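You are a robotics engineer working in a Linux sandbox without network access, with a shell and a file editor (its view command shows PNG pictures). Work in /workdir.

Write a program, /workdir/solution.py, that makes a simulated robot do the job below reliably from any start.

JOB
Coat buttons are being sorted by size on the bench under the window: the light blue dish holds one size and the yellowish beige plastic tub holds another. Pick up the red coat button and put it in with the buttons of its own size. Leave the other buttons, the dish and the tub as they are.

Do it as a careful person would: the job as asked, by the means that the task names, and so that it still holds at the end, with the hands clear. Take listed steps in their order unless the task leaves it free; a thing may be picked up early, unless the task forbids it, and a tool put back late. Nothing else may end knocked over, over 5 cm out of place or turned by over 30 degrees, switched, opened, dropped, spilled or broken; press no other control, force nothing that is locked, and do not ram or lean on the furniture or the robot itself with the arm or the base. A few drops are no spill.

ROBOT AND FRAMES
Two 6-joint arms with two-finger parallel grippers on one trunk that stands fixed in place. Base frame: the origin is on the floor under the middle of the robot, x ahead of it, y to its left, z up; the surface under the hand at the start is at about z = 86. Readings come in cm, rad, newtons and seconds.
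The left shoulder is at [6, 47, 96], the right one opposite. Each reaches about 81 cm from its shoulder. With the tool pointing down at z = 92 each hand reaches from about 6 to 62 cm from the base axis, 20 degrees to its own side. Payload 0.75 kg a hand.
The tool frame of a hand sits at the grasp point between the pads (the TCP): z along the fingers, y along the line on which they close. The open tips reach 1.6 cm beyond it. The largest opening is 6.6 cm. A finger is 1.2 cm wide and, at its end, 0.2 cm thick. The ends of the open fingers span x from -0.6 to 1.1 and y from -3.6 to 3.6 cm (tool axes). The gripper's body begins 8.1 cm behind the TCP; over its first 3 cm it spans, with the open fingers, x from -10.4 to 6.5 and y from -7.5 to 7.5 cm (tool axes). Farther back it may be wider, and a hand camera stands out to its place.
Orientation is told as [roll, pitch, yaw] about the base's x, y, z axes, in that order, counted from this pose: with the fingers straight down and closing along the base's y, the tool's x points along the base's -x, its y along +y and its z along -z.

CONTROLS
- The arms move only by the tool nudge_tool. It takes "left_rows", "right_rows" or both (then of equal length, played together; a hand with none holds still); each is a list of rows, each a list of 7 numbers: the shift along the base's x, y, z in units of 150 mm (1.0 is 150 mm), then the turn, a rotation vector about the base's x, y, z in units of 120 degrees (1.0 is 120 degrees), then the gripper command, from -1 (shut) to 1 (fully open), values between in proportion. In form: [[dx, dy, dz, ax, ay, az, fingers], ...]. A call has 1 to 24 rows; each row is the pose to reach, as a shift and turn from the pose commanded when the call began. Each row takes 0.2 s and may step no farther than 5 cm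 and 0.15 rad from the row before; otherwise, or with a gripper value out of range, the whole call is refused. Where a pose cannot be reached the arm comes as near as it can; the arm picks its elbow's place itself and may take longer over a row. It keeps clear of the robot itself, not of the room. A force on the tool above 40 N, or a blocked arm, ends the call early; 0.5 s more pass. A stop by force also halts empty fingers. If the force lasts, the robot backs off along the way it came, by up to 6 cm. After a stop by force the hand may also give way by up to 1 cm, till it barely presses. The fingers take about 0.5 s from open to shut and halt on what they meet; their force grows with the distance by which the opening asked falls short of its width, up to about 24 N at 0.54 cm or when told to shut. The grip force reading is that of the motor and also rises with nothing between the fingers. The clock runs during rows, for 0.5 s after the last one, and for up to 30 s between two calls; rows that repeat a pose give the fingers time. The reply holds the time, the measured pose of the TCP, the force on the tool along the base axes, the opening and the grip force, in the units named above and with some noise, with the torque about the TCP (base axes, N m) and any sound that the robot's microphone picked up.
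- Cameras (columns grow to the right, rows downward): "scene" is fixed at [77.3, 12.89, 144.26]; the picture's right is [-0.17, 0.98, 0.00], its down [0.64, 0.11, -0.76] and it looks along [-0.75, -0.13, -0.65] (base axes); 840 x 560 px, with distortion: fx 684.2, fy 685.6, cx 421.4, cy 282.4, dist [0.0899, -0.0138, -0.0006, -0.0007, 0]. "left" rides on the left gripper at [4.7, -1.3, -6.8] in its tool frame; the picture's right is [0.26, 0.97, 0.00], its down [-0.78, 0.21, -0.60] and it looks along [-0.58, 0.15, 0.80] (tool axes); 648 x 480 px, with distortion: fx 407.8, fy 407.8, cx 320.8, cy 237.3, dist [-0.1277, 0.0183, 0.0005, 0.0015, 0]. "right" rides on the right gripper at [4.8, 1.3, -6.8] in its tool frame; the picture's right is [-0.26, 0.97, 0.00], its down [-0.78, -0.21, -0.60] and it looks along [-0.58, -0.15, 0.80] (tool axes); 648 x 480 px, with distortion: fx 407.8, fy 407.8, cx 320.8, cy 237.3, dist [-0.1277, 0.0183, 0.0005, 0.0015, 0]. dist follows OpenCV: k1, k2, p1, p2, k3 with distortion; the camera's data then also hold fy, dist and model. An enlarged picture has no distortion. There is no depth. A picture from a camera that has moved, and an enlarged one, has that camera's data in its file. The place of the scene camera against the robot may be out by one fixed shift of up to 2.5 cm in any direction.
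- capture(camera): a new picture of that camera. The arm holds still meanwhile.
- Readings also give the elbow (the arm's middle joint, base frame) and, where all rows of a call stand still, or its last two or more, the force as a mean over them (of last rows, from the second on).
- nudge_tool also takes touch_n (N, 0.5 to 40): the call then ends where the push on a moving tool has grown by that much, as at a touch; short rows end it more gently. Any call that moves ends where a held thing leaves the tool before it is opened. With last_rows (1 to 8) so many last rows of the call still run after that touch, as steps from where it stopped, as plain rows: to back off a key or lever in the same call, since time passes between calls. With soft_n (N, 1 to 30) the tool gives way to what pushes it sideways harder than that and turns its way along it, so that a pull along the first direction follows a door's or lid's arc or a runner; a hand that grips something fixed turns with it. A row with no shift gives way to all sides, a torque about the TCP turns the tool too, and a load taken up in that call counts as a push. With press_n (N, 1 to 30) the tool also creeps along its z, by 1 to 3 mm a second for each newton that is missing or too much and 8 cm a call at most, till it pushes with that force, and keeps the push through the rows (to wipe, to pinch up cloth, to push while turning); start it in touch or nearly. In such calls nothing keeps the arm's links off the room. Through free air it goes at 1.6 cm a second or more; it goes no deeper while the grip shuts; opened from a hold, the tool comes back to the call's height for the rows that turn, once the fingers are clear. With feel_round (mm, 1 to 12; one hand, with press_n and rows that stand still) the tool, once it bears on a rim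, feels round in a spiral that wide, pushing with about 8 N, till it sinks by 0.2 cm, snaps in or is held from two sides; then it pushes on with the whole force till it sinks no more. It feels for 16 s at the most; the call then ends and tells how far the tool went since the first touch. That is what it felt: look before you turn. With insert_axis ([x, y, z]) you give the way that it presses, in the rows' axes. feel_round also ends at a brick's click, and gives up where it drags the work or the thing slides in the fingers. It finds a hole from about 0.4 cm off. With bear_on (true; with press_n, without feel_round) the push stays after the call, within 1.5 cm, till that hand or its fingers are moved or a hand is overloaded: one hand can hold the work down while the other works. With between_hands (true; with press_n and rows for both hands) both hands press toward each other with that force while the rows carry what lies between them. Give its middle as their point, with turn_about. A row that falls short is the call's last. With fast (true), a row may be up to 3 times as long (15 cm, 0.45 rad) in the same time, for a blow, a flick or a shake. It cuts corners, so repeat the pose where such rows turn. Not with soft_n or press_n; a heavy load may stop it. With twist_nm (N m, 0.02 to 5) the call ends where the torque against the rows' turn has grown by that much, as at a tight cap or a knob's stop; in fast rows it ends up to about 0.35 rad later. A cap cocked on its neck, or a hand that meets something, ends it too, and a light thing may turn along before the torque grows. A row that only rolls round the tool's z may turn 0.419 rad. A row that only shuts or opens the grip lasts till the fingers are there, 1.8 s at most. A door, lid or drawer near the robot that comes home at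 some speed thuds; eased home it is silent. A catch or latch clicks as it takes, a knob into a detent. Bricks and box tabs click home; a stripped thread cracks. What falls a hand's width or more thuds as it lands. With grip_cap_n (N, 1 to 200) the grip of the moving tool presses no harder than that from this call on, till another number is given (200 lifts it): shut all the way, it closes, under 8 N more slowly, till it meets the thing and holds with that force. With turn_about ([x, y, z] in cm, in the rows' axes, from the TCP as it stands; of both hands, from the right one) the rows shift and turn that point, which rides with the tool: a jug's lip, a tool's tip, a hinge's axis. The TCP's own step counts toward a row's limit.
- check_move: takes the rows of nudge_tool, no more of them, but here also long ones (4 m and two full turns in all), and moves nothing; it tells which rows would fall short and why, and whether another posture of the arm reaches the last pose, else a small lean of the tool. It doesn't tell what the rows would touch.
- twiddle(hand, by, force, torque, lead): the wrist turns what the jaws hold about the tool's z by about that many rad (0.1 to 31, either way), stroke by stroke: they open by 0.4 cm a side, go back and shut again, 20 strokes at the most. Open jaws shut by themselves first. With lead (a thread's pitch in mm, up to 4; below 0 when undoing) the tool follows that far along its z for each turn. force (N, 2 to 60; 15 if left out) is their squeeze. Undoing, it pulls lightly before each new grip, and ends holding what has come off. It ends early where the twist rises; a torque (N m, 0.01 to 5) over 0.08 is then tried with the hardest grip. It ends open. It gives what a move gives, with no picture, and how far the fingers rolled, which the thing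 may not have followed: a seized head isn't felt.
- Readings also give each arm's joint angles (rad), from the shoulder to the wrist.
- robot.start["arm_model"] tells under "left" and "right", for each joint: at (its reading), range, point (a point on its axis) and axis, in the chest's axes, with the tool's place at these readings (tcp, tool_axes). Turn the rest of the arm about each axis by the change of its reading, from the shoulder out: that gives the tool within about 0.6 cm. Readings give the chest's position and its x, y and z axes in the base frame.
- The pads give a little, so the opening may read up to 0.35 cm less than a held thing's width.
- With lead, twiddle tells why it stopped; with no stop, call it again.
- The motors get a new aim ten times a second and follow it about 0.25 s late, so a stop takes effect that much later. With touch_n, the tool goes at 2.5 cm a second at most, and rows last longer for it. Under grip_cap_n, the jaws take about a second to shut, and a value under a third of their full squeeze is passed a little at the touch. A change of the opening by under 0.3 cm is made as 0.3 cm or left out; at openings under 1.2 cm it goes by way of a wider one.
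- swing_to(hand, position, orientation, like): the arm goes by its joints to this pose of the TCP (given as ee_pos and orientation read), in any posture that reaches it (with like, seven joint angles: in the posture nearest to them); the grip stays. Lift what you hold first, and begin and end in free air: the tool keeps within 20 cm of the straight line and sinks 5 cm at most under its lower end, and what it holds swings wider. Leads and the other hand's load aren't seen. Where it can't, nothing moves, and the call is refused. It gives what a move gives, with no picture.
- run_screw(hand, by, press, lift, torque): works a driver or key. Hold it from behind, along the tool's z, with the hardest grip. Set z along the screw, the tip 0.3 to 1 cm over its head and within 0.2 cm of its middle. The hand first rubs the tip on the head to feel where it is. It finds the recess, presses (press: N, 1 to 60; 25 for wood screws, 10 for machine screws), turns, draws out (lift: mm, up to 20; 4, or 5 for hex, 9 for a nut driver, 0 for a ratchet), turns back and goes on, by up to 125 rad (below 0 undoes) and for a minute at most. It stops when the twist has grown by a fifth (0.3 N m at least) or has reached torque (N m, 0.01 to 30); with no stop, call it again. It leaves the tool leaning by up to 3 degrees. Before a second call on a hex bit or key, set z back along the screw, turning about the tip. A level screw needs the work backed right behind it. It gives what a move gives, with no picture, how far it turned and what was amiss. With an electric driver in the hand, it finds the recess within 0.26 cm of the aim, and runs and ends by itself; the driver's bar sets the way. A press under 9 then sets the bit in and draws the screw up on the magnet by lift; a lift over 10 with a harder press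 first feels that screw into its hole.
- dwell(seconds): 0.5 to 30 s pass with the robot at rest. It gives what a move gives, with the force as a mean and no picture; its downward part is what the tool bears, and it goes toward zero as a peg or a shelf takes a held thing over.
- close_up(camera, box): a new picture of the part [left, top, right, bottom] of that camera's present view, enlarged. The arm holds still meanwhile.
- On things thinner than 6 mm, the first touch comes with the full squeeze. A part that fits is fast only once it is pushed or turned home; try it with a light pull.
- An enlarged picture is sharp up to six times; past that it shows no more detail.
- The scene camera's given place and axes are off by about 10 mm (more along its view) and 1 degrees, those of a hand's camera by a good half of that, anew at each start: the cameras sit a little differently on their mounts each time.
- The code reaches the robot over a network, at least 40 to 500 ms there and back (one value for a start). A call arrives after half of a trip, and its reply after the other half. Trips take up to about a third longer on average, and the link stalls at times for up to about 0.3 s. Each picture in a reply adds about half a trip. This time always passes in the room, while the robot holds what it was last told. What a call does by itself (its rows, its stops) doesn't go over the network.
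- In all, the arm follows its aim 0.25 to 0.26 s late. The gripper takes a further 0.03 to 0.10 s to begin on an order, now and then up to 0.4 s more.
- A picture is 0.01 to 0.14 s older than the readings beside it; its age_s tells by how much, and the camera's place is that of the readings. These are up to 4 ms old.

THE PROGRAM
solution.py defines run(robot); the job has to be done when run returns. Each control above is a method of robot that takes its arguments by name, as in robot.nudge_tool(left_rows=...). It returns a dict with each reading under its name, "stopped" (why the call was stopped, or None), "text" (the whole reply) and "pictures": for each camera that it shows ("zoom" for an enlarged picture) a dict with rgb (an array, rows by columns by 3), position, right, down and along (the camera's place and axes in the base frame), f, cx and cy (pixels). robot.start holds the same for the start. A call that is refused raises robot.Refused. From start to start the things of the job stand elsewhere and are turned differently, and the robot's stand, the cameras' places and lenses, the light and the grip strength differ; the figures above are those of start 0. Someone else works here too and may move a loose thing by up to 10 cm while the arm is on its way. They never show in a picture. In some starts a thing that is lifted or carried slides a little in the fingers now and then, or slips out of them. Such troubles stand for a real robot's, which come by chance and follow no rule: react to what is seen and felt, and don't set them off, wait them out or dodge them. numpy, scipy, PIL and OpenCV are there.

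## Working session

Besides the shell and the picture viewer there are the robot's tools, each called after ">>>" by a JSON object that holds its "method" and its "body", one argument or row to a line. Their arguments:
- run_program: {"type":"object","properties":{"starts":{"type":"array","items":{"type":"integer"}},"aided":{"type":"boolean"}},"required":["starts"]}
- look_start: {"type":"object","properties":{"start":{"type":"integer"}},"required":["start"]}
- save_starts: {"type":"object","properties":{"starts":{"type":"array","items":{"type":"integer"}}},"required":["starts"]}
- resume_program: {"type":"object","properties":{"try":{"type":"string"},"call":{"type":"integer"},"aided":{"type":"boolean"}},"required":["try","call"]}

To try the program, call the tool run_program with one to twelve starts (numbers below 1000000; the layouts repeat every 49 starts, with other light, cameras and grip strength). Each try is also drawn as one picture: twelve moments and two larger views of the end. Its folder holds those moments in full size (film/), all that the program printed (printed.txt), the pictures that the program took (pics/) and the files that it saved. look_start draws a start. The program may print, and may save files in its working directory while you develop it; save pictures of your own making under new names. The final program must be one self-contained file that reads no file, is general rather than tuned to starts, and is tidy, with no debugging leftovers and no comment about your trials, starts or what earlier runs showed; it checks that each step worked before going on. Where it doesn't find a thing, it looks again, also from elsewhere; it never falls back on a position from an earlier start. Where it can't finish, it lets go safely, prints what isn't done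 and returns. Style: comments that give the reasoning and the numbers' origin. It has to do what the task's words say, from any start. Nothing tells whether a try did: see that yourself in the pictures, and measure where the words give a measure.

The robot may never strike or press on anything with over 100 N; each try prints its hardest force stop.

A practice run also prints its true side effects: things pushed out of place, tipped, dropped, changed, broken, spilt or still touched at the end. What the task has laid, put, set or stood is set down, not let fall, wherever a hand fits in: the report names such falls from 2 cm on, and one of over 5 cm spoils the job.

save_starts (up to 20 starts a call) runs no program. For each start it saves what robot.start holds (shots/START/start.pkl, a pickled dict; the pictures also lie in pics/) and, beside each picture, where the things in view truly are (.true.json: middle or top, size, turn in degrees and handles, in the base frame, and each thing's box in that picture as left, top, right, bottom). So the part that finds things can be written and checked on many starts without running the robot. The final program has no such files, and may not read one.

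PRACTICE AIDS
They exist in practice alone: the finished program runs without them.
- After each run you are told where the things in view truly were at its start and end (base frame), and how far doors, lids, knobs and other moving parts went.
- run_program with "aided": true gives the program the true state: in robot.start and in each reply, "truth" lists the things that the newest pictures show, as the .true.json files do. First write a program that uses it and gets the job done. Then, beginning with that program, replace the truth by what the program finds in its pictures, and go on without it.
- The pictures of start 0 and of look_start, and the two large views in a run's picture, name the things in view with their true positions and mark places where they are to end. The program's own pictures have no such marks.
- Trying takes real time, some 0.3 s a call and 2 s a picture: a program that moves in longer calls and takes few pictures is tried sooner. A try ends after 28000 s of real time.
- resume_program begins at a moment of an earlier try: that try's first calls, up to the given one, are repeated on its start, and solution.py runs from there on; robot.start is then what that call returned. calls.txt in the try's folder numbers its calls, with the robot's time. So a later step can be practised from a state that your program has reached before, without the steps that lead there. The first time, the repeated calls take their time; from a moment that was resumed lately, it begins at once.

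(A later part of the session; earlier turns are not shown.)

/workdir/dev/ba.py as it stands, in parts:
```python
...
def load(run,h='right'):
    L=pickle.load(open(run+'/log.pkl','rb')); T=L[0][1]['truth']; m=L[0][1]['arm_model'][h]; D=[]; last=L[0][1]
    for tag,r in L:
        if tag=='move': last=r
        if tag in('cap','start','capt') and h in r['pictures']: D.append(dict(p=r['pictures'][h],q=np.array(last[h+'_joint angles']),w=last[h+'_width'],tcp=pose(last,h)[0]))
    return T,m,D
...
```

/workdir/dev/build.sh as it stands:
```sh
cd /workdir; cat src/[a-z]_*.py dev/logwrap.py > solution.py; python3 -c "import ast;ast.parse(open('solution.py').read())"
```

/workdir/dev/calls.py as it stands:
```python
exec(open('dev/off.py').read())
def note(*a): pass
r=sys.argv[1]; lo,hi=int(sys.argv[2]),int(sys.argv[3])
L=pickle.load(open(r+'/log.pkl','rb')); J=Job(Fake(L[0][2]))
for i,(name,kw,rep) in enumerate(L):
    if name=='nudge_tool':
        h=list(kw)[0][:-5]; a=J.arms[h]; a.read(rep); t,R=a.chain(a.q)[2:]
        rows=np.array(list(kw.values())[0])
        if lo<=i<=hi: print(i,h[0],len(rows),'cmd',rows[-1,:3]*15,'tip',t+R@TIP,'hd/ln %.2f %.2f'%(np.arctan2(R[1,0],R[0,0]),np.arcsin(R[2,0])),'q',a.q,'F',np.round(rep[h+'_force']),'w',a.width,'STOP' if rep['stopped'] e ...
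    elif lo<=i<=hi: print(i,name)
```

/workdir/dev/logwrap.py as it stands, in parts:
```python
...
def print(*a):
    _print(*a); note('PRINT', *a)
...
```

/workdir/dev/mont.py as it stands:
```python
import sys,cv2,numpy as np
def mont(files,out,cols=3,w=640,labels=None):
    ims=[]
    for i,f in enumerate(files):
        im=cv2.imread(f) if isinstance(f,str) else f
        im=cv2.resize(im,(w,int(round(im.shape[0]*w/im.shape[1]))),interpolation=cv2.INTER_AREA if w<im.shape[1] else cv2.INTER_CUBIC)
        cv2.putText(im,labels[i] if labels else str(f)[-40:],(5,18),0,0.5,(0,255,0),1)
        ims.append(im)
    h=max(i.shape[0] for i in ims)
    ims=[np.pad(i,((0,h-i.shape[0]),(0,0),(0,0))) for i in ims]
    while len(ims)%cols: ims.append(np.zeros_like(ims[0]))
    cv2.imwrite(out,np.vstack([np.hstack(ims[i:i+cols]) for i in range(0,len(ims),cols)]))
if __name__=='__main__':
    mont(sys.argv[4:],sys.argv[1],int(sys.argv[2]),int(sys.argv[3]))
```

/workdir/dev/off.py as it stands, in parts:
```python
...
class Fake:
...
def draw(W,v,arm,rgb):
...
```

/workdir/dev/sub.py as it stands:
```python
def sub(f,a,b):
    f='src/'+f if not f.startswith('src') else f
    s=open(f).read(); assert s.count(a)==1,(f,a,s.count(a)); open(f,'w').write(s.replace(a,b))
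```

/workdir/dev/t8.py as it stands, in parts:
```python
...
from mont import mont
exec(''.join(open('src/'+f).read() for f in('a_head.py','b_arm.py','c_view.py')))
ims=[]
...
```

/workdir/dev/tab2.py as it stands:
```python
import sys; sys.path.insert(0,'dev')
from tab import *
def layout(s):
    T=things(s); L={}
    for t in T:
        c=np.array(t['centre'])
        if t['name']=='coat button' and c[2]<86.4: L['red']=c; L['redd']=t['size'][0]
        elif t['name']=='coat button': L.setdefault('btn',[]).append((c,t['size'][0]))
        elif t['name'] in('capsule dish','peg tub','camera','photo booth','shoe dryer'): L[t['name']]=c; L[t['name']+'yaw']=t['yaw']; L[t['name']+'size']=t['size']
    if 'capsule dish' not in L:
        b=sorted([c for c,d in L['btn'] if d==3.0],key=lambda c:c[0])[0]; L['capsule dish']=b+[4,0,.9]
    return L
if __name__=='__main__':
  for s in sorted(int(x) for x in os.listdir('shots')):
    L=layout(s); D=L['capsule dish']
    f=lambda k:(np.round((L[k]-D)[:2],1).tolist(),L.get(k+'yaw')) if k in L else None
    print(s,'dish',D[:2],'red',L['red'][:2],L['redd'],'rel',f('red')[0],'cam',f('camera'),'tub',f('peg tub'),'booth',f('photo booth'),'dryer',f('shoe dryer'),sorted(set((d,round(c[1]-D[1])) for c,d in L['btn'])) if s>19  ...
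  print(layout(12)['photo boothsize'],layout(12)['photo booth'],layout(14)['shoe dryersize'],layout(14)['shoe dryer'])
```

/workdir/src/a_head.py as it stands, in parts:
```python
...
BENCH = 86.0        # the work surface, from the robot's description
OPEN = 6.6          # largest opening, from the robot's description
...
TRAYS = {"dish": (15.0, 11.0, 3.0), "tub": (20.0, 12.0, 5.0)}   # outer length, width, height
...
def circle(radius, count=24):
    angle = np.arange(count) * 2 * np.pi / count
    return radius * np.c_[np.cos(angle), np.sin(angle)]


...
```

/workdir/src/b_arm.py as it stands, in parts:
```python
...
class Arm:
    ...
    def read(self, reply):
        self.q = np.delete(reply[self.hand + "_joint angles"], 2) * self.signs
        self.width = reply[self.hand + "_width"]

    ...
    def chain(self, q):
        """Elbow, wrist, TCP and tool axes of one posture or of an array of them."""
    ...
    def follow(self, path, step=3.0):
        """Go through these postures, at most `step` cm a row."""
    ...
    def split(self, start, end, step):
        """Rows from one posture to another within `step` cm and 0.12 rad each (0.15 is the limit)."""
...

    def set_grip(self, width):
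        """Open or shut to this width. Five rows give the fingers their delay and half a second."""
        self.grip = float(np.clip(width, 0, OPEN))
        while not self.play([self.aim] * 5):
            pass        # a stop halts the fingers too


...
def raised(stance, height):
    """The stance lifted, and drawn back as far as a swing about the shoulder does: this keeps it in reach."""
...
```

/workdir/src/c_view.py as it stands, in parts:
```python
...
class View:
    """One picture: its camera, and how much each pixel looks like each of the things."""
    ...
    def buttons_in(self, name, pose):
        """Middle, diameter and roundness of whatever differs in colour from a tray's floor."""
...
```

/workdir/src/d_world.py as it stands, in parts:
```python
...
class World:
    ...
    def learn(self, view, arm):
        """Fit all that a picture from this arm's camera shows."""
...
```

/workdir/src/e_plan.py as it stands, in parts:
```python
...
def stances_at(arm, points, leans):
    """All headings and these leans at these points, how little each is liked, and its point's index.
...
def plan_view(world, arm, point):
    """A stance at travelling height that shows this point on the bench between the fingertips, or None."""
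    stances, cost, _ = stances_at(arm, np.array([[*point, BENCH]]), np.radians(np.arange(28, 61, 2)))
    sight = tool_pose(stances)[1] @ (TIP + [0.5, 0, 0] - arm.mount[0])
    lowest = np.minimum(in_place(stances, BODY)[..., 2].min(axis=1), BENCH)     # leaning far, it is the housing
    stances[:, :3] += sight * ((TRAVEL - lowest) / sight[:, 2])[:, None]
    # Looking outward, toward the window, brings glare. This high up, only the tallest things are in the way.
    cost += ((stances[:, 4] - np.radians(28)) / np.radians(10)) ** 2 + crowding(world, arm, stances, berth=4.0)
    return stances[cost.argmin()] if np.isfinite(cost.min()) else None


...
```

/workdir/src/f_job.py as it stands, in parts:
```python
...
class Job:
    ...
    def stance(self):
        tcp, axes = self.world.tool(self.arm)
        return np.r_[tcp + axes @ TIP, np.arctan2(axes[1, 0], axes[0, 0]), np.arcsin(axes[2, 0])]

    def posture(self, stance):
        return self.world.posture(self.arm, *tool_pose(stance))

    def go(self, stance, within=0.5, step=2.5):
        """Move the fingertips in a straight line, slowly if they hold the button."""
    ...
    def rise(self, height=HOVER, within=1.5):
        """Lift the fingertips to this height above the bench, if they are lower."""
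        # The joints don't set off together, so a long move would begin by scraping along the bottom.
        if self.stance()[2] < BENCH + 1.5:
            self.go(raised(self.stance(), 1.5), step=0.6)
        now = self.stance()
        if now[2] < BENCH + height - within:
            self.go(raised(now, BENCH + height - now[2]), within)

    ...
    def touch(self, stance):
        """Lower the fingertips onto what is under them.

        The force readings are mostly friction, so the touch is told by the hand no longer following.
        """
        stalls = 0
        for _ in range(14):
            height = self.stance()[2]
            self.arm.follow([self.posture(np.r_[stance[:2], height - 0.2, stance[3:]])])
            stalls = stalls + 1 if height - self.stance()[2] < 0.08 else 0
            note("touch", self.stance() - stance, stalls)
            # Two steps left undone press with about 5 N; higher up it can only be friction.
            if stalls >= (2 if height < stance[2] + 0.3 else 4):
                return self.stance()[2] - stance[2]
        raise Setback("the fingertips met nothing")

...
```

>>> {"method": "run_program", "body": {
  "starts": [36]
}}

```text
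start 36: the program ran to its end; ended at 105 s after 61 calls; force stops 0; side effects: none; picture: runs/012_start36/film.png
truly, at the start (base frame, cm): coat button middle [45.2, 18.7, 86.2], turned 0.0 degrees; capsule dish top [55.0, 3.5, 86.3], turned 0.0 degrees; camera shutter button middle [56.0, 21.5, 103.6], slid to -0.0 (shut 0.0, open 0.2); coat button middle [51.0, 3.5, 86.6], turned 0.0 degrees; camera middle [60.0, 20.5, 94.6], turned -180.0 degrees; camera lens cap middle [60.3, 27.9, 99.2], turned to 0.0 degrees (shut 0.0, open 110.0); capsule dish middle [55.0, 3.5, 87.5], turned 0.0 degrees; camera power switch middle [63.5, 21.5, 103.9], turned to -7.0 degrees (shut -7.0, open 7.0); coat button middle [59.0, 3.5, 86.6], turned 0.0 degrees; peg tub middle [55.0, -20.5, 88.5], turned 0.0 degrees; coat button middle [59.0, -20.5, 86.6], turned 0.0 degrees; photo booth light switch middle [36.1, 56.5, 89.1], turned to -7.0 degrees (shut -7.0, open 7.0)
truly, at the end (base frame, cm): coat button middle [54.5, 2.6, 86.6], turned -24.0 degrees; capsule dish top [54.4, 3.6, 86.3], turned 0.0 degrees; camera shutter button middle [56.0, 21.5, 103.6], slid to -0.0 (shut 0.0, open 0.2); camera power switch middle [63.5, 21.5, 103.9], turned to -7.0 degrees (shut -7.0, open 7.0); camera middle [60.0, 20.5, 94.6], turned -180.0 degrees; camera lens cap middle [60.3, 27.9, 99.2], turned to 0.0 degrees (shut 0.0, open 110.0); coat button middle [50.5, 3.7, 86.6], turned 0.0 degrees; capsule dish middle [54.4, 3.6, 87.5], turned 0.0 degrees; coat button middle [58.5, 3.7, 86.6], turned 0.0 degrees; peg tub middle [55.0, -20.5, 88.5], turned 0.0 degrees; coat button middle [51.0, -20.5, 86.6], turned 0.0 degrees; coat button middle [59.0, -20.5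, 86.6], turned 0.0 degrees; photo booth plug middle [88.9, 24.0, 98.0], turned -90.0 degrees
truly, parts that move: camera shutter button slides from 0 (shut) to 2 (open) mm: -0 at the start, -0 to -0 on the way, -0 at the end; camera lens cap turns from 0 (shut) to 110 (open) degrees: 0 at the start, 0 to 0 on the way, 0 at the end; camera power switch turns from -7 (shut) to 7 (open) degrees: -7 at the start, -7 to -7 on the way, -7 at the end; photo booth light switch turns from -7 (shut) to 7 (open) degrees: -7 at the start, -7 to -7 on the way, -7 at the end; photo booth turntable turns from 0 (shut) to 360 (open) degrees: 0 at the start, 0 to 0 on the way, 0 at the end
The red button is 3.0 cm across; 2.9 cm in the dish, 2.1 cm in the tub
The red button lies in the dish.
```

View /workdir/runs/012_start36/film.png

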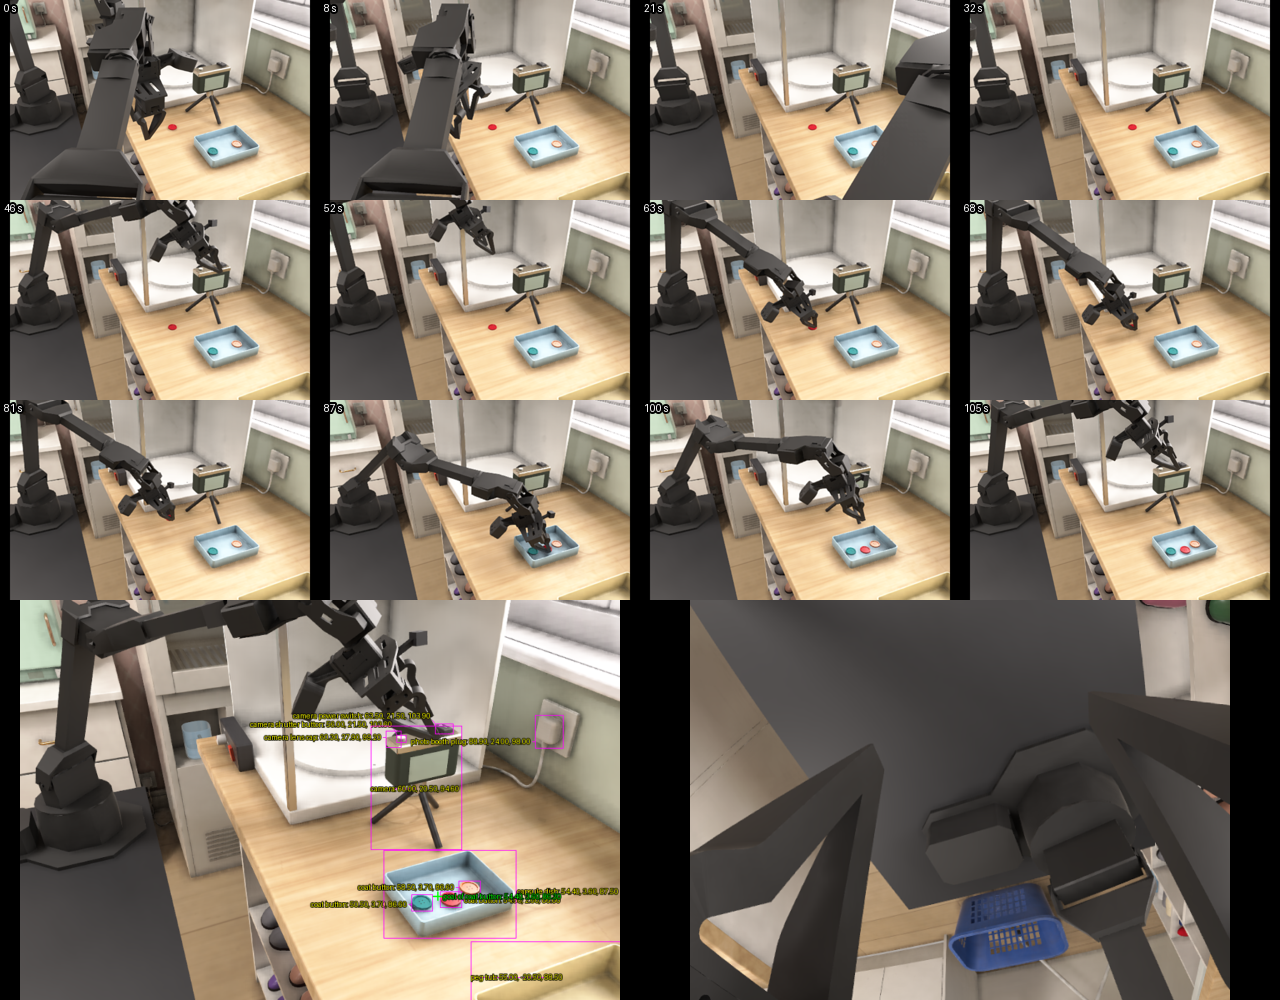

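```bash
cd /workdir; grep -v "anew\|call" runs/012_start36/out.txt | cut -c1-150; python3 dev/clear.py runs/012*; python3 dev/calls.py runs/012_start36 46 61 | cut -c1-170
```

```text
   fits right fin+141/1.00/0 dis+153/0.99/0 tub+185/0.84/0 red+25/0.96/0
look ['dish', 'fingers', 'red', 'tub'] [ 49.4  -15.57 111.28   0.4    0.51] [46.76 19.98] [2.81]
   fits right fin+141/1.00/0 dis+199/1.00/3 tub- red-
look ['dish', 'fingers'] [ 47.75  -0.02 111.19   0.59   0.77] [46.05 19.97] [2.8]
   fits right fin+140/1.00/0 dis+143/0.94/3 tub+259/1.00/2 red-
look ['dish', 'fingers', 'tub'] [ 55.02 -23.63 111.01   0.22   0.53] [45.6  20.22] [2.8]
   fits right fin+140/0.91/0 dis+88/1.00/2 tub- red+26/1.00/8
look ['dish', 'fingers', 'red'] [ 40.38   8.12 113.68   0.82   0.91] [45.85 19.76] [2.8]
PRINT The red button is 3.0 cm across; 2.9 cm in the dish, 2.1 cm in the tub
arms inf 16.89
   fits left fin+145/0.96/0 dis+200/1.00/4 tub+103/1.00/3 red- red- red-
look ['dish', 'fingers', 'tub'] [ 53.87   9.36 111.44  -0.29   0.68] [45.8  19.65] [2.81]
   fits left fin+145/0.83/0 dis+178/0.92/8 tub- red+26/1.00/2
look ['dish', 'fingers', 'red'] [ 46.21  23.41 111.29  -0.1    0.5 ] [45.65 19.4 ] [2.82]
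pick [45.65 19.4  86.   -0.01  0.42] 4.15
   fits left fin+145/1.00/0 dis+90/1.00/1 tub- red+50/1.00/2
look ['dish', 'fingers', 'red'] [41.8  19.83 98.36 -0.01  0.42] [45.65 19.3 ] [2.84]
   fits left fin+135/1.00/0 dis+73/1.00/2 tub- red+74/1.00/0
look ['dish', 'fingers', 'red'] [44.   19.18 90.6  -0.02  0.41] [45.75 19.23] [2.84]
   fits left fin+135/1.00/0 dis- tub- red+98/0.95/1
look ['fingers', 'red'] [45.47 19.23 87.44 -0.    0.42] [45.8  19.22] [2.84]
touch [-0.05  0.04  0.43 -0.    0.  ] 1
touch [ 0.1   0.13  0.31 -0.    0.  ] 0
touch [ 0.07  0.17  0.17 -0.    0.  ] 0
touch [0.04 0.05 0.18 0.   0.  ] 1
touch [0.1  0.04 0.11 0.   0.  ] 2
   fits left fin+135/1.00/0 dis- tub- red+113/0.82/1
look ['fingers', 'red'] [45.88 19.23 86.12 -0.01  0.42] [45.83 19.2 ] [2.85]
offset -0.05 -0.03 0.11
grip 2.86
lay [55.66  2.68 86.4  -0.43  0.49] 7.6
   fits left fin+97/0.89/0 dis+159/0.99/5 tub-
look ['dish', 'fingers'] [54.84  2.73 90.23 -0.42  0.49] [45.73 19.17] [2.84]
touch [-0.04 -0.05  0.32 -0.   -0.  ] 0
touch [ 0.08 -0.06  0.16 -0.    0.  ] 0
touch [ 0.1  -0.11  0.2  -0.    0.01] 1
touch [ 0.13 -0.02  0.14  0.01  0.01] 2
   fits left fin+144/0.98/0 dis+199/0.99/7 tub-119/0.52/0 tub-119/0.52/0 tub+128/0.98/0 red+26/1.00/0
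look ['dish', 'fingers', 'red', 'tub'] [ 52.73   7.69 111.38  -0.43   0.71] [55.72  2.71] [2.84]
PRINT The red button lies in the dish.
runs/012_start36 body/booth? 0.0@21l body/cam 0.6@46l fing/booth? 1.1@22l fore/booth? 2.4@21l wrist/booth? 3.4@22l
46 l 18 cmd [  9.75 -15.81  -1.53] tip [54.4   3.03 89.76] hd/ln -0.51 0.46 q [-0.8   0.86  0.78  0.2   1.08  2.79] F [-22.  21.  -2.] w 2.86 
47 capture
48 l 6 cmd [ 0.67  0.1  -3.32] tip [55.03  2.83 86.72] hd/ln -0.53 0.47 q [-0.79  0.9   0.8   0.2   1.01  2.8 ] F [-9. 10.  2.] w 2.86 
49 l 3 cmd [ 0.26  0.06 -0.05] tip [55.12  2.96 86.25] hd/ln -0.53 0.46 q [-0.79  0.92  0.78  0.2   1.02  2.8 ] F [-22.  21.  -2.] w 2.86 
50 l 3 cmd [ 0.14 -0.03  1.04] tip [55.24  2.94 86.08] hd/ln -0.52 0.46 q [-0.78  0.92  0.79  0.19  1.01  2.81] F [ 12. -13.   1.] w 2.86 
51 l 3 cmd [-0.08  0.06 -0.2 ] tip [55.26  2.89 86.12] hd/ln -0.53 0.47 q [-0.78  0.91  0.8   0.19  1.    2.81] F [ 20. -21.   4.] w 2.86 
52 l 3 cmd [-0.09  0.1  -0.2 ] tip [55.29  2.98 86.06] hd/ln -0.52 0.47 q [-0.78  0.91  0.8   0.2   1.    2.79] F [ 21. -22.   5.] w 2.86 
53 l 5 cmd [0. 0. 0.] tip [55.31  3.01 86.01] hd/ln -0.52 0.47 q [-0.78  0.91  0.8   0.2   0.99  2.79] F [ 16. -17.   2.] w 3.76 
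54 l 4 cmd [-0.28  0.13  1.49] tip [54.88  3.43 86.21] hd/ln -0.51 0.44 q [-0.78  0.9   0.81  0.2   1.03  2.79] F [ 5. -5. -5.] w 3.74 
55 l 3 cmd [ 0.13 -0.28  1.41] tip [54.86  3.23 86.91] hd/ln -0.52 0.45 q [-0.79  0.89  0.81  0.2   1.03  2.8 ] F [ 6. -5. -6.] w 3.74 
56 l 3 cmd [ 0.14 -0.06  0.61] tip [55.08  3.13 87.66] hd/ln -0.52 0.47 q [-0.79  0.89  0.8   0.2   1.03  2.8 ] F [ 18. -17.  -2.] w 3.74 
57 l 7 cmd [-2.96  1.41  9.82] tip [52.66  4.19 97.49] hd/ln -0.52 0.47 q [-0.8   0.73  0.77  0.19  1.21  2.82] F [ 1.  0. -8.] w 3.74 
58 l 5 cmd [0. 0. 0.] tip [52.59  4.08 97.95] hd/ln -0.52 0.48 q [-0.8   0.72  0.77  0.19  1.21  2.82] F [ 17. -18.   3.] w 6.56 
59 l 5 cmd [-2.82  1.25  6.87] tip [ 50.08   5.11 104.87] hd/ln -0.52 0.49 q [-0.83  0.62  0.71  0.19  1.36  2.82] F [ 0.  1. -8.] w 6.56 
60 l 4 cmd [1.64 3.24 5.43] tip [ 51.92   7.79 110.95] hd/ln -0.54 0.68 q [-0.78  0.46  0.85  0.24  1.19  2.86] F [ 21. -22.  12.] w 6.56 
61 capture
```

```bash
cd /workdir; python3 - <<'E'
exec(open('dev/sub.py').read())
sub('b_arm.py','''    def set_grip(self''','''    def dip(self, depth):
        """Lower the hand by the shoulder alone. Several joints don't set off together, and would scrape."""
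        reach = np.linalg.norm((self.chain(self.q)[2] - self.shoulder)[:2])
        self.follow([self.q + [0, depth / reach, 0, 0, 0, 0]], step=0.8)

    def set_grip(self''')
sub('f_job.py','''        # The joints don't set off together, so a long move would begin by scraping along the bottom.
        if self.stance()[2] < BENCH + 1.5:
            self.go(raised(self.stance(), 1.5), step=0.6)
''','''        if self.stance()[2] < BENCH + 1.5:
            self.arm.dip(-2.2)
''')
sub('f_job.py','''            self.arm.follow([self.posture(np.r_[stance[:2], height - 0.2, stance[3:]])])
''','''            self.arm.dip(0.2)
''')
sub('f_job.py','''        for _ in range(14):
            height''','''        for _ in range(16):
            height''')
sub('f_job.py','''            # Two steps left undone press with about 5 N; higher up it can only be friction.
            if stalls >= (2 if height < stance[2] + 0.3 else 4):''','''            # Two steps left undone press with about 5 N. Higher up than expected, it may be mere friction.
            if stalls >= (2 if height < stance[2] + 0.3 else 5):''')
sub('e_plan.py','''    """A stance at travelling height that shows this point on the bench between the fingertips, or None."""
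    stances, cost, _ = stances_at(arm, np.array([[*point, BENCH]]), np.radians(np.arange(28, 61, 2)))
''','''    """A stance at travelling height that shows this point on the bench between the fingertips, or None."""
    # The gap between the open fingers shows 16 cm of bench, so the aim may be a little beside the point.
    aims = np.c_[point + np.vstack([[0, 0], circle(2.5, 6), circle(5.0, 8)]), np.full(15, BENCH)]
    stances, cost, index = stances_at(arm, aims, np.radians(np.arange(28, 61, 2)))
    cost += (np.linalg.norm(aims[index, :2] - point, axis=1) / 3) ** 2
''')
sub('e_plan.py','berth=4.0)','berth=6.5)')
E
bash dev/build.sh
cat > dev/rep.py <<'E'
# short report of runs
import sys,re,subprocess
for r in sys.argv[1:]:
    t=open(r+'/out.txt').read().split('\n'); print('==',r,'looks',sum(l.startswith('look') for l in t))
    o=[]
    for l in t:
        if l.startswith('touch'):
            v=re.findall(r'-?[\d.]+',l); o.append('%.2f'%float(v[2])); last=l
        else:
            if o: print('   touch',*o,'| xy',*re.findall(r'-?[\d.]+',last)[:2]); o=[]
            if re.match('arms|pick|offset|grip|lay|STOP|PRINT Try|PRINT Not',l): print('  ',l[:140])
E
```

```text
(no output)
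```

>>> {"method": "run_program", "body": {
  "starts": [4,12,5,11]
}}

```text
start 4: the program ran to its end; ended at 83 s after 42 calls; force stops 0; side effects: none; picture: runs/013_start4/film.png
truly, at the start (base frame, cm): coat button middle [50.5, 1.7, 86.2], turned -104.0 degrees; capsule dish top [67.6, -5.0, 86.3], turned 0.0 degrees; shoe dryer air dial middle [31.0, -51.5, 89.7], turned to 0.0 degrees (shut 0.0, open 90.0); coat button middle [63.6, -5.0, 86.6], turned 0.0 degrees; camera shutter button middle [68.6, 13.0, 103.6], slid to -0.0 (shut 0.0, open 0.2); coat button middle [63.6, -29.0, 86.6], turned 0.0 degrees; capsule dish middle [67.6, -5.0, 87.5], turned 0.0 degrees; peg tub middle [67.6, -29.0, 88.5], turned 0.0 degrees
truly, at the end (base frame, cm): coat button middle [50.5, 1.7, 86.2], turned -104.0 degrees; capsule dish top [67.6, -5.0, 86.3], turned 0.0 degrees; camera shutter button middle [68.6, 13.0, 103.6], slid to -0.0 (shut 0.0, open 0.2); coat button middle [63.6, -5.0, 86.6], turned 0.0 degrees; capsule dish middle [67.6, -5.0, 87.5], turned 0.0 degrees; camera middle [72.6, 12.0, 94.6], turned -180.0 degrees; camera power switch middle [76.1, 13.0, 103.9], turned to -7.0 degrees (shut -7.0, open 7.0); coat button middle [71.6, -5.0, 86.6], turned 0.0 degrees; camera lens cap middle [72.9, 19.4, 99.2], turned to 0.0 degrees (shut 0.0, open 110.0); coat button middle [63.6, -29.0, 86.6], turned 0.0 degrees; peg tub middle [67.6, -29.0, 88.5], turned 0.0 degrees; coat button middle [71.6, -29.0, 86.6], turned 0.0 degrees
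truly, parts that move: shoe dryer air dial turns from 0 (shut) to 90 (open) degrees: 0 at the start, 0 to 0 on the way, 0 at the end; camera shutter button slides from 0 (shut) to 2 (open) mm: -0 at the start, -0 to -0 on the way, -0 at the end; camera power switch turns from -7 (shut) to 7 (open) degrees: -7 at the start, -7 to -7 on the way, -7 at the end; camera lens cap turns from 0 (shut) to 110 (open) degrees: 0 at the start, 0 to 0 on the way, 0 at the end; shoe dryer lid turns from 0 (shut) to 80 (open) degrees: -0 at the start, -0 to -0 on the way, -0 at the end
The red button is 2.9 cm across; 2.9 cm in the dish, 2.1 cm in the tub
Trying again: neither hand can take the red button to the dish.
Trying again: neither hand can take the red button to the dish.
Trying again: neither hand can take the red button to the dish.
Trying again: neither hand can take the red button to the dish.
Trying again: neither hand can take the red button to the dish.
Trying again: neither hand can take the red button to the dish.
Trying again: neither hand can take the red button to the dish.
Trying again: neither hand can take the red button to the dish.
Trying again: neither hand can take the red button to the dish.
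Trying again: neither hand can take the red button to the dish.
Not done: the red button is not with its own size, as too many attempts failed.

start 12: the program ran to its end; ended at 101 s after 62 calls; force stops 0; side effects: none; picture: runs/013_start12/film.png
truly, at the start (base frame, cm): coat button middle [27.3, 18.8, 86.2], turned 21.0 degrees; capsule dish top [45.0, 3.4, 86.3], turned 0.0 degrees; camera shutter button middle [46.0, 21.4, 103.6], slid to -0.0 (shut 0.0, open 0.2); camera middle [50.0, 20.4, 94.6], turned 180.0 degrees; camera lens cap middle [50.3, 27.8, 99.2], turned to 0.0 degrees (shut 0.0, open 110.0); coat button middle [41.0, 3.4, 86.6], turned 0.0 degrees; camera power switch middle [53.5, 21.4, 103.9], turned to -7.0 degrees (shut -7.0, open 7.0); capsule dish middle [45.0, 3.4, 87.5], turned 0.0 degrees; coat button middle [41.0, -20.6, 86.6], turned 0.0 degrees; peg tub middle [45.0, -20.6, 88.5], turned 0.0 degrees; coat button middle [49.0, 3.4, 86.6], turned 0.0 degrees; coat button middle [49.0, -20.6, 86.6], turned 0.0 degrees; photo booth turntable middle [50.0, 50.0, 89.9], turned to -0.0 degrees (shut 0.0, open 360.0); photo booth middle [48.3, 50.0, 107.6], turned -90.0 degrees; photo booth turntable dial middle [25.5, 64.0, 89.1], turned to 0.0 degrees (shut 0.0, open 90.0)
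truly, at the end (base frame, cm): coat button middle [45.1, 3.4, 86.6], turned -5.0 degrees; capsule dish top [45.0, 3.4, 86.3], turned 0.0 degrees; camera shutter button middle [46.0, 21.4, 103.6], slid to -0.0 (shut 0.0, open 0.2); capsule dish middle [45.0, 3.4, 87.5], turned 0.0 degrees; coat button middle [41.0, 3.4, 86.6], turned 0.0 degrees; camera power switch middle [53.5, 21.4, 103.9], turned to -7.0 degrees (shut -7.0, open 7.0); coat button middle [49.0, 3.4, 86.6], turned 0.0 degrees; camera middle [50.0, 20.4, 94.6], turned 180.0 degrees; peg tub middle [45.0, -20.6, 88.5], turned 0.0 degrees; coat button middle [41.0, -20.6, 86.6], turned 0.0 degrees; camera lens cap middle [50.3, 27.8, 99.2], turned to 0.0 degrees (shut 0.0, open 110.0)
truly, parts that move: camera shutter button slides from 0 (shut) to 2 (open) mm: -0 at the start, -0 to -0 on the way, -0 at the end; camera lens cap turns from 0 (shut) to 110 (open) degrees: 0 at the start, 0 to 0 on the way, 0 at the end; camera power switch turns from -7 (shut) to 7 (open) degrees: -7 at the start, -7 to -7 on the way, -7 at the end; photo booth turntable turns from 0 (shut) to 360 (open) degrees: -0 at the start, -0 to -0 on the way, -0 at the end; photo booth turntable dial turns from 0 (shut) to 90 (open) degrees: 0 at the start, 0 to 0 on the way, 0 at the end
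The red button is 2.9 cm across; 3.0 cm in the dish, 2.2 cm in the tub
The red button lies in the dish.

start 5: the program ran to its end; ended at 93 s after 58 calls; force stops 0; side effects: none; picture: runs/013_start5/film.png
truly, at the start (base frame, cm): coat button middle [24.4, 5.1, 86.2], turned -56.0 degrees; capsule dish top [34.1, -10.0, 86.3], turned 0.0 degrees; camera shutter button middle [35.1, 8.0, 103.6], slid to -0.0 (shut 0.0, open 0.2); camera middle [39.1, 7.0, 94.6], turned -180.0 degrees; camera lens cap middle [39.4, 14.4, 99.2], turned to 0.0 degrees (shut 0.0, open 110.0); camera power switch middle [42.6, 8.0, 103.9], turned to -7.0 degrees (shut -7.0, open 7.0); coat button middle [30.1, -10.0, 86.6], turned 0.0 degrees; capsule dish middle [34.1, -10.0, 87.5], turned 0.0 degrees; coat button middle [38.1, -10.0, 86.6], turned 0.0 degrees; peg tub middle [34.1, -34.0, 88.5], turned 0.0 degrees; coat button middle [30.1, -34.0, 86.6], turned 0.0 degrees; coat button middle [38.1, -34.0, 86.6], turned 0.0 degrees
truly, at the end (base frame, cm): coat button middle [34.1, -11.1, 86.6], turned -64.0 degrees; capsule dish top [34.1, -10.0, 86.3], turned 0.0 degrees; camera shutter button middle [35.1, 8.0, 103.6], slid to -0.0 (shut 0.0, open 0.2); camera power switch middle [42.6, 8.0, 103.9], turned to -7.0 degrees (shut -7.0, open 7.0); capsule dish middle [34.1, -10.0, 87.5], turned 0.0 degrees; coat button middle [38.1, -10.0, 86.6], turned 0.0 degrees; camera middle [39.1, 7.0, 94.6], turned -180.0 degrees; coat button middle [30.1, -10.0, 86.6], turned 0.0 degrees; camera lens cap middle [39.4, 14.4, 99.2], turned to 0.0 degrees (shut 0.0, open 110.0); peg tub middle [34.1, -34.0, 88.5], turned 0.0 degrees; coat button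 middle [38.1, -34.0, 86.6], turned 0.0 degrees; coat button middle [30.1, -34.0, 86.6], turned 0.0 degrees
truly, parts that move: camera shutter button slides from 0 (shut) to 2 (open) mm: -0 at the start, -0 to -0 on the way, -0 at the end; camera lens cap turns from 0 (shut) to 110 (open) degrees: 0 at the start, 0 to 0 on the way, 0 at the end; camera power switch turns from -7 (shut) to 7 (open) degrees: -7 at the start, -7 to -7 on the way, -7 at the end; shoe dryer air dial turns from 0 (shut) to 90 (open) degrees: 0 at the start, 0 to 0 on the way, 0 at the end; shoe dryer lid turns from 0 (shut) to 80 (open) degrees: -0 at the start, -0 to -0 on the way, -0 at the end
The red button is 3.0 cm across; 3.0 cm in the dish, 2.1 cm in the tub
The red button lies in the dish.

start 11: the program ran to its end; ended at 258 s after 170 calls; force stops 0; side effects: none; picture: runs/013_start11/film.png
truly, at the start (base frame, cm): coat button middle [56.9, 6.0, 86.2], turned 88.0 degrees; capsule dish top [68.1, -10.0, 86.3], turned 0.0 degrees; coat button middle [64.1, -10.0, 86.6], turned 0.0 degrees; camera shutter button middle [69.1, 8.0, 103.6], slid to -0.0 (shut 0.0, open 0.2)
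truly, at the end (base frame, cm): coat button middle [66.2, -10.2, 86.9], turned -149.0 degrees; capsule dish top [68.0, -10.1, 86.3], turned 0.0 degrees; coat button middle [63.8, -10.3, 86.6], turned 2.0 degrees; capsule dish middle [68.0, -10.1, 87.5], turned 0.0 degrees; camera shutter button middle [69.1, 8.0, 103.6], slid to -0.0 (shut 0.0, open 0.2); coat button middle [72.0, -10.0, 86.6], turned 0.0 degrees; peg tub middle [68.1, -34.0, 88.5], turned 0.0 degrees; camera power switch middle [76.6, 8.0, 103.9], turned to -7.0 degrees (shut -7.0, open 7.0); camera middle [73.1, 7.0, 94.6], turned -180.0 degrees; coat button middle [72.1, -34.0, 86.6], turned 0.0 degrees; camera lens cap middle [73.4, 14.4, 99.2], turned to 0.0 degrees (shut 0.0, open 110.0)
truly, parts that move: camera shutter button slides from 0 (shut) to 2 (open) mm: -0 at the start, -0 to -0 on the way, -0 at the end; camera power switch turns from -7 (shut) to 7 (open) degrees: -7 at the start, -7 to -7 on the way, -7 at the end; camera lens cap turns from 0 (shut) to 110 (open) degrees: 0 at the start, 0 to 0 on the way, 0 at the end; shoe dryer lid turns from 0 (shut) to 80 (open) degrees: -0 at the start, -0 to -0 on the way, -0 at the end; photo booth turntable turns from 0 (shut) to 360 (open) degrees: -0 at the start, -0 to -0 on the way, -0 at the end
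The red button is 3.0 cm across; 3.0 cm in the dish, 2.1 cm in the tub
Trying again: the button slipped out of the fingers.
The red button lies in the dish.
```

```bash
cd /workdir; python3 dev/rep.py runs/013* | cut -c1-150 | awk '!s[$0]++'; python3 dev/clear.py runs/013*; grep look runs/013_start4/out.txt | head -6
```

```text
== runs/013_start11 looks 24
   arms inf 28.79
   pick [57.17  5.97 86.   -0.18  0.49] 3.17
   touch 0.61 0.34 0.07 0.11 0.11 | xy -0.15 0.16
   offset 0.19 -0.09 0.11
   grip 2.8
   lay [48.    3.   86.   -0.51  0.35] 20.87
   STOP [-0.81  0.81  0.94  0.29  1.06  2.55] stopped in row 4 (left hand): the held thing left the tool; the commanded pose is now the measure
   PRINT Trying again: the button slipped out of the fingers.
   arms 49.96 inf
   pick [63.81  6.12 86.   -0.22  0.66] 28.14
   touch 0.90 1.46 1.18 0.91 0.66 0.62 0.80 0.48 0.34 0.05 0.05 0.13 | xy -0.28 0.05
   offset 0.32 0. 0.13
   grip 2.65
   lay [46.    3.   86.   -0.43  0.35] 22.56
   touch 0.59 0.57 0.47 0.52 0.40 0.35 0.17 0.06 -0.05 -0.04 -0.09 | xy -0.1 -0.02
   arms 17.39 12.28
   pick [45.72  2.51 86.    0.59  0.38] 0.47
   touch 0.64 0.72 0.50 0.50 0.08 0.07 0.12 | xy -0.25 -0.04
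   offset 0.23 -0.13 0.12
   lay [ 66.35 -10.79  86.4    0.34   0.59] 7.84
   touch 0.57 0.57 0.59 0.39 0.31 0.33 0.33 0.27 0.35 | xy -0.06 -0.06
== runs/013_start12 looks 14
   arms 6.24 15.52
   pick [27.08 19.17 86.    1.06  0.56] 5.13
   touch 0.38 -0.08 0.05 -0.00 | xy 0.02 -0.09
   offset 0.05 0.08 -0.
   grip 2.86
   lay [45.17  3.3  86.4   0.61  0.42] 1.24
   touch 0.52 0.30 0.35 0.23 0.28 0.30 | xy -0. -0.
== runs/013_start4 looks 15
   arms inf inf
   PRINT Trying again: neither hand can take the red button to the dish.
   PRINT Not done: the red button is not with its own size, as too many attempts failed.
== runs/013_start5 looks 10
   arms 2.11 24.53
   pick [23.81  5.63 86.    0.74  0.38] 1.11
   touch 0.61 0.60 0.61 0.51 0.21 0.02 0.02 0.08 | xy -0.04 -0.13
   offset 0.11 0.1 0.08
   grip 2.81
   lay [ 33.86 -10.81  86.4    0.61   0.35] 0.99
   touch 0.26 0.23 0.14 0.15 0.12 | xy -0.07 -0.21
runs/013_start11 body/booth? 0.0@24l fing/booth? 0.0@24l wrist/booth? 1.5@24l fore/booth? 2.2@68l fing/leg 2.3@68l
runs/013_start12 body/booth 0.1@1l fore/booth 0.8@1l fing/booth 1.8@1l wrist/booth 4.2@1l fore/dryer 6.7@56r
runs/013_start4 body/dryer 3.4@17r fing/dryer 5.5@19r wrist/dryer 11.4@17r body/booth? 12.2@1l fore/dryer 14.0@17r
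runs/013_start5 fore/booth? -3.5@1l body/booth? 0.0@1l fing/booth? 0.0@1l wrist/booth? 1.3@1l body/cam 3.4@26r
look ['fingers', 'red'] [ 49.37 -15.03 111.28   0.38   0.5 ] [49.86  1.3 ] [2.73]
look ['dish', 'fingers'] [ 56.44 -15.13 111.67   0.33   0.74] [49.68  3.44] [2.85]
look ['dish'] [ 62.16 -15.36 111.83   0.34   0.84] [49.28  3.88] [2.85]
look ['tub'] [ 73.12 -38.47 115.59   0.44   1.06] [49.32  3.86] [2.85]
look ['dish', 'fingers', 'tub'] [ 60.68 -26.83 110.73   0.15   0.63] [49.95  2.9 ] [2.8]
look ['dish', 'fingers', 'red'] [ 47.25  -2.67 111.29   0.55   0.71] [50.48  3.16] [2.83]
```

View /workdir/runs/013_start11/film.png

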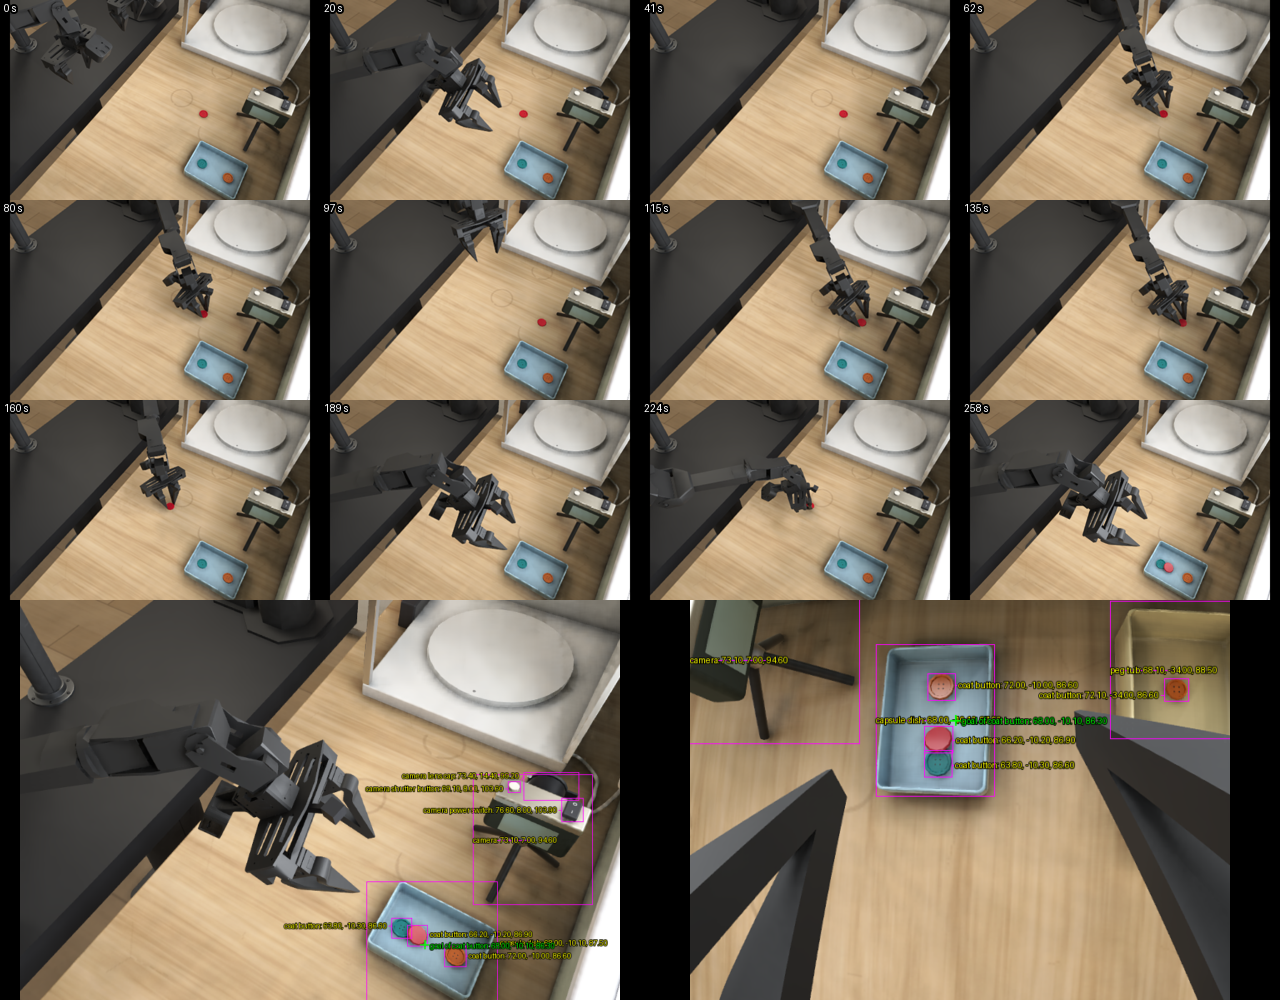

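```bash
cd /workdir; grep -n "call\|offset\|grip\|STOP" runs/013_start11/out.txt | sed -n 8,18p | cut -c1-100; python3 - <<'E'
import pickle,numpy as np
np.set_printoptions(precision=2,suppress=True)
L=pickle.load(open('runs/013_start11/log.pkl','rb'))
k=[i for i,(n,kw,r) in enumerate(L) if r.get('stopped')][0]
for i in range(k-6,k+2):
    n,kw,r=L[i]
    if n=='capture': print(i,n); continue
    rows=np.array(list(kw.values())[0]); print(i,r['time_s'],len(rows),rows[-1,:3]*15,r['left_ee_pos'],'w',r['left_width'],'g',r['left_grasp_force'],r['stopped'],[l for l in r['text'].split('\n') if 'sound' in l or 'hear' in l])
E
cat > dev/t17.py <<'E'
exec(open('dev/off.py').read())
def note(*a): pass
ims=[];lab=[]
for r in sys.argv[1:]:
    L=pickle.load(open(r+'/log.pkl','rb')); J=Job(Fake(L[0][2])); W=J.world; n=0
    for i,(name,kw,rep) in enumerate(L):
        if name=='nudge_tool':
            a=J.arms[list(kw)[0][:-5]]; a.read(rep); a.grip=(list(kw.values())[0][-1][6]+1)/2*OPEN
        if name=='capture':
            h=kw['camera']; p=rep['pictures'][h]; v=View(p); W.learn(v,J.arms[h]); n+=1
            print(r,i,{t:[(np.round(m-W[t][:2],1).tolist(),round(float(d),2),round(float(o),2)) for m,d,o in v.buttons_in(t,W[t])] for t in v.fitted&set(TRAYS)})
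            ims.append(draw(W,v,J.arms[h],p['rgb'])); lab.append(r[-7:]+' '+str(i))
            if n==6: break
mont(ims,'dev/m1.png',3,520,lab)
E
python3 dev/t17.py runs/013_start11 runs/013_start4
```

```text
36:   call 30
40:   call 34
50:   call 45
55:offset 0.19 -0.09 0.11
56:grip 2.8
58:STOP [-0.81  0.81  0.94  0.29  1.06  2.55] stopped in row 4 (left hand): the held thing left the 
60:   call 58
67:   call 60
71:   call 63
75:   call 66
91:   call 86
44 78.0 3 [-0.02  0.02 -0.2 ] [56.29, 6.37, 87.39] w 4.17 g 0.0 None []
45 capture
46 80.4 5 [0. 0. 0.] [56.22, 6.25, 87.4] w 2.8 g 33.0 None []
47 83.0 7 [ 0.32 -0.32  4.1 ] [56.22, 6.18, 88.14] w 2.8 g 33.5 None []
48 84.2 3 [-0.29  0.11  1.3 ] [56.16, 6.27, 89.55] w 2.8 g 32.9 None []
49 85.5 3 [-0.2  -0.03 -0.26] [55.95, 6.3, 89.36] w 2.8 g 33.0 None []
50 87.2 9 [-9.07 -2.34 -0.32] [52.59, 5.49, 89.39] w 0.0 g 22.8 stopped in row 4 (left hand): the held thing left the tool; the commanded pose is now the measured one []
51 88.4 3 [-5.66 -1.74  0.66] [47.25, 3.76, 88.7] w 0.0 g 22.8 None []
runs/013_start11 7 {}
runs/013_start11 10 {'dish': [([3.9, 0.0], 3.0, 0.92)]}
runs/013_start11 12 {'dish': [([3.8, -0.2], 3.07, 0.87)], 'tub': [([-4.1, 0.2], 2.04, 0.94), ([3.9, 0.2], 2.21, 0.91)]}
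runs/013_start11 14 {'dish': [([3.9, 0.0], 3.02, 0.95)]}
runs/013_start11 23 {'dish': [([-4.1, 0.2], 2.78, 0.99), ([3.9, 0.2], 3.14, 0.94)], 'tub': []}
runs/013_start11 25 {'dish': [([-4.1, 0.2], 2.82, 0.94), ([4.0, 0.2], 3.09, 0.92)]}
runs/013_start4 6 {}
runs/013_start4 8 {'dish': [([-4.1, -0.0], 2.75, 0.91), ([3.9, -0.4], 3.05, 0.93)]}
runs/013_start4 11 {'dish': [([-4.1, -0.1], 2.86, 0.95), ([3.9, -0.4], 3.02, 0.95)]}
runs/013_start4 16 {'tub': [([-4.9, 0.5], 2.19, 0.94), ([3.4, 0.5], 2.27, 0.93)]}
runs/013_start4 22 {'dish': [([3.9, -0.3], 3.01, 0.9)], 'tub': [([-4.1, 0.1], 2.13, 0.99), ([3.6, 0.2], 2.06, 0.98)]}
runs/013_start4 24 {'dish': []}
```

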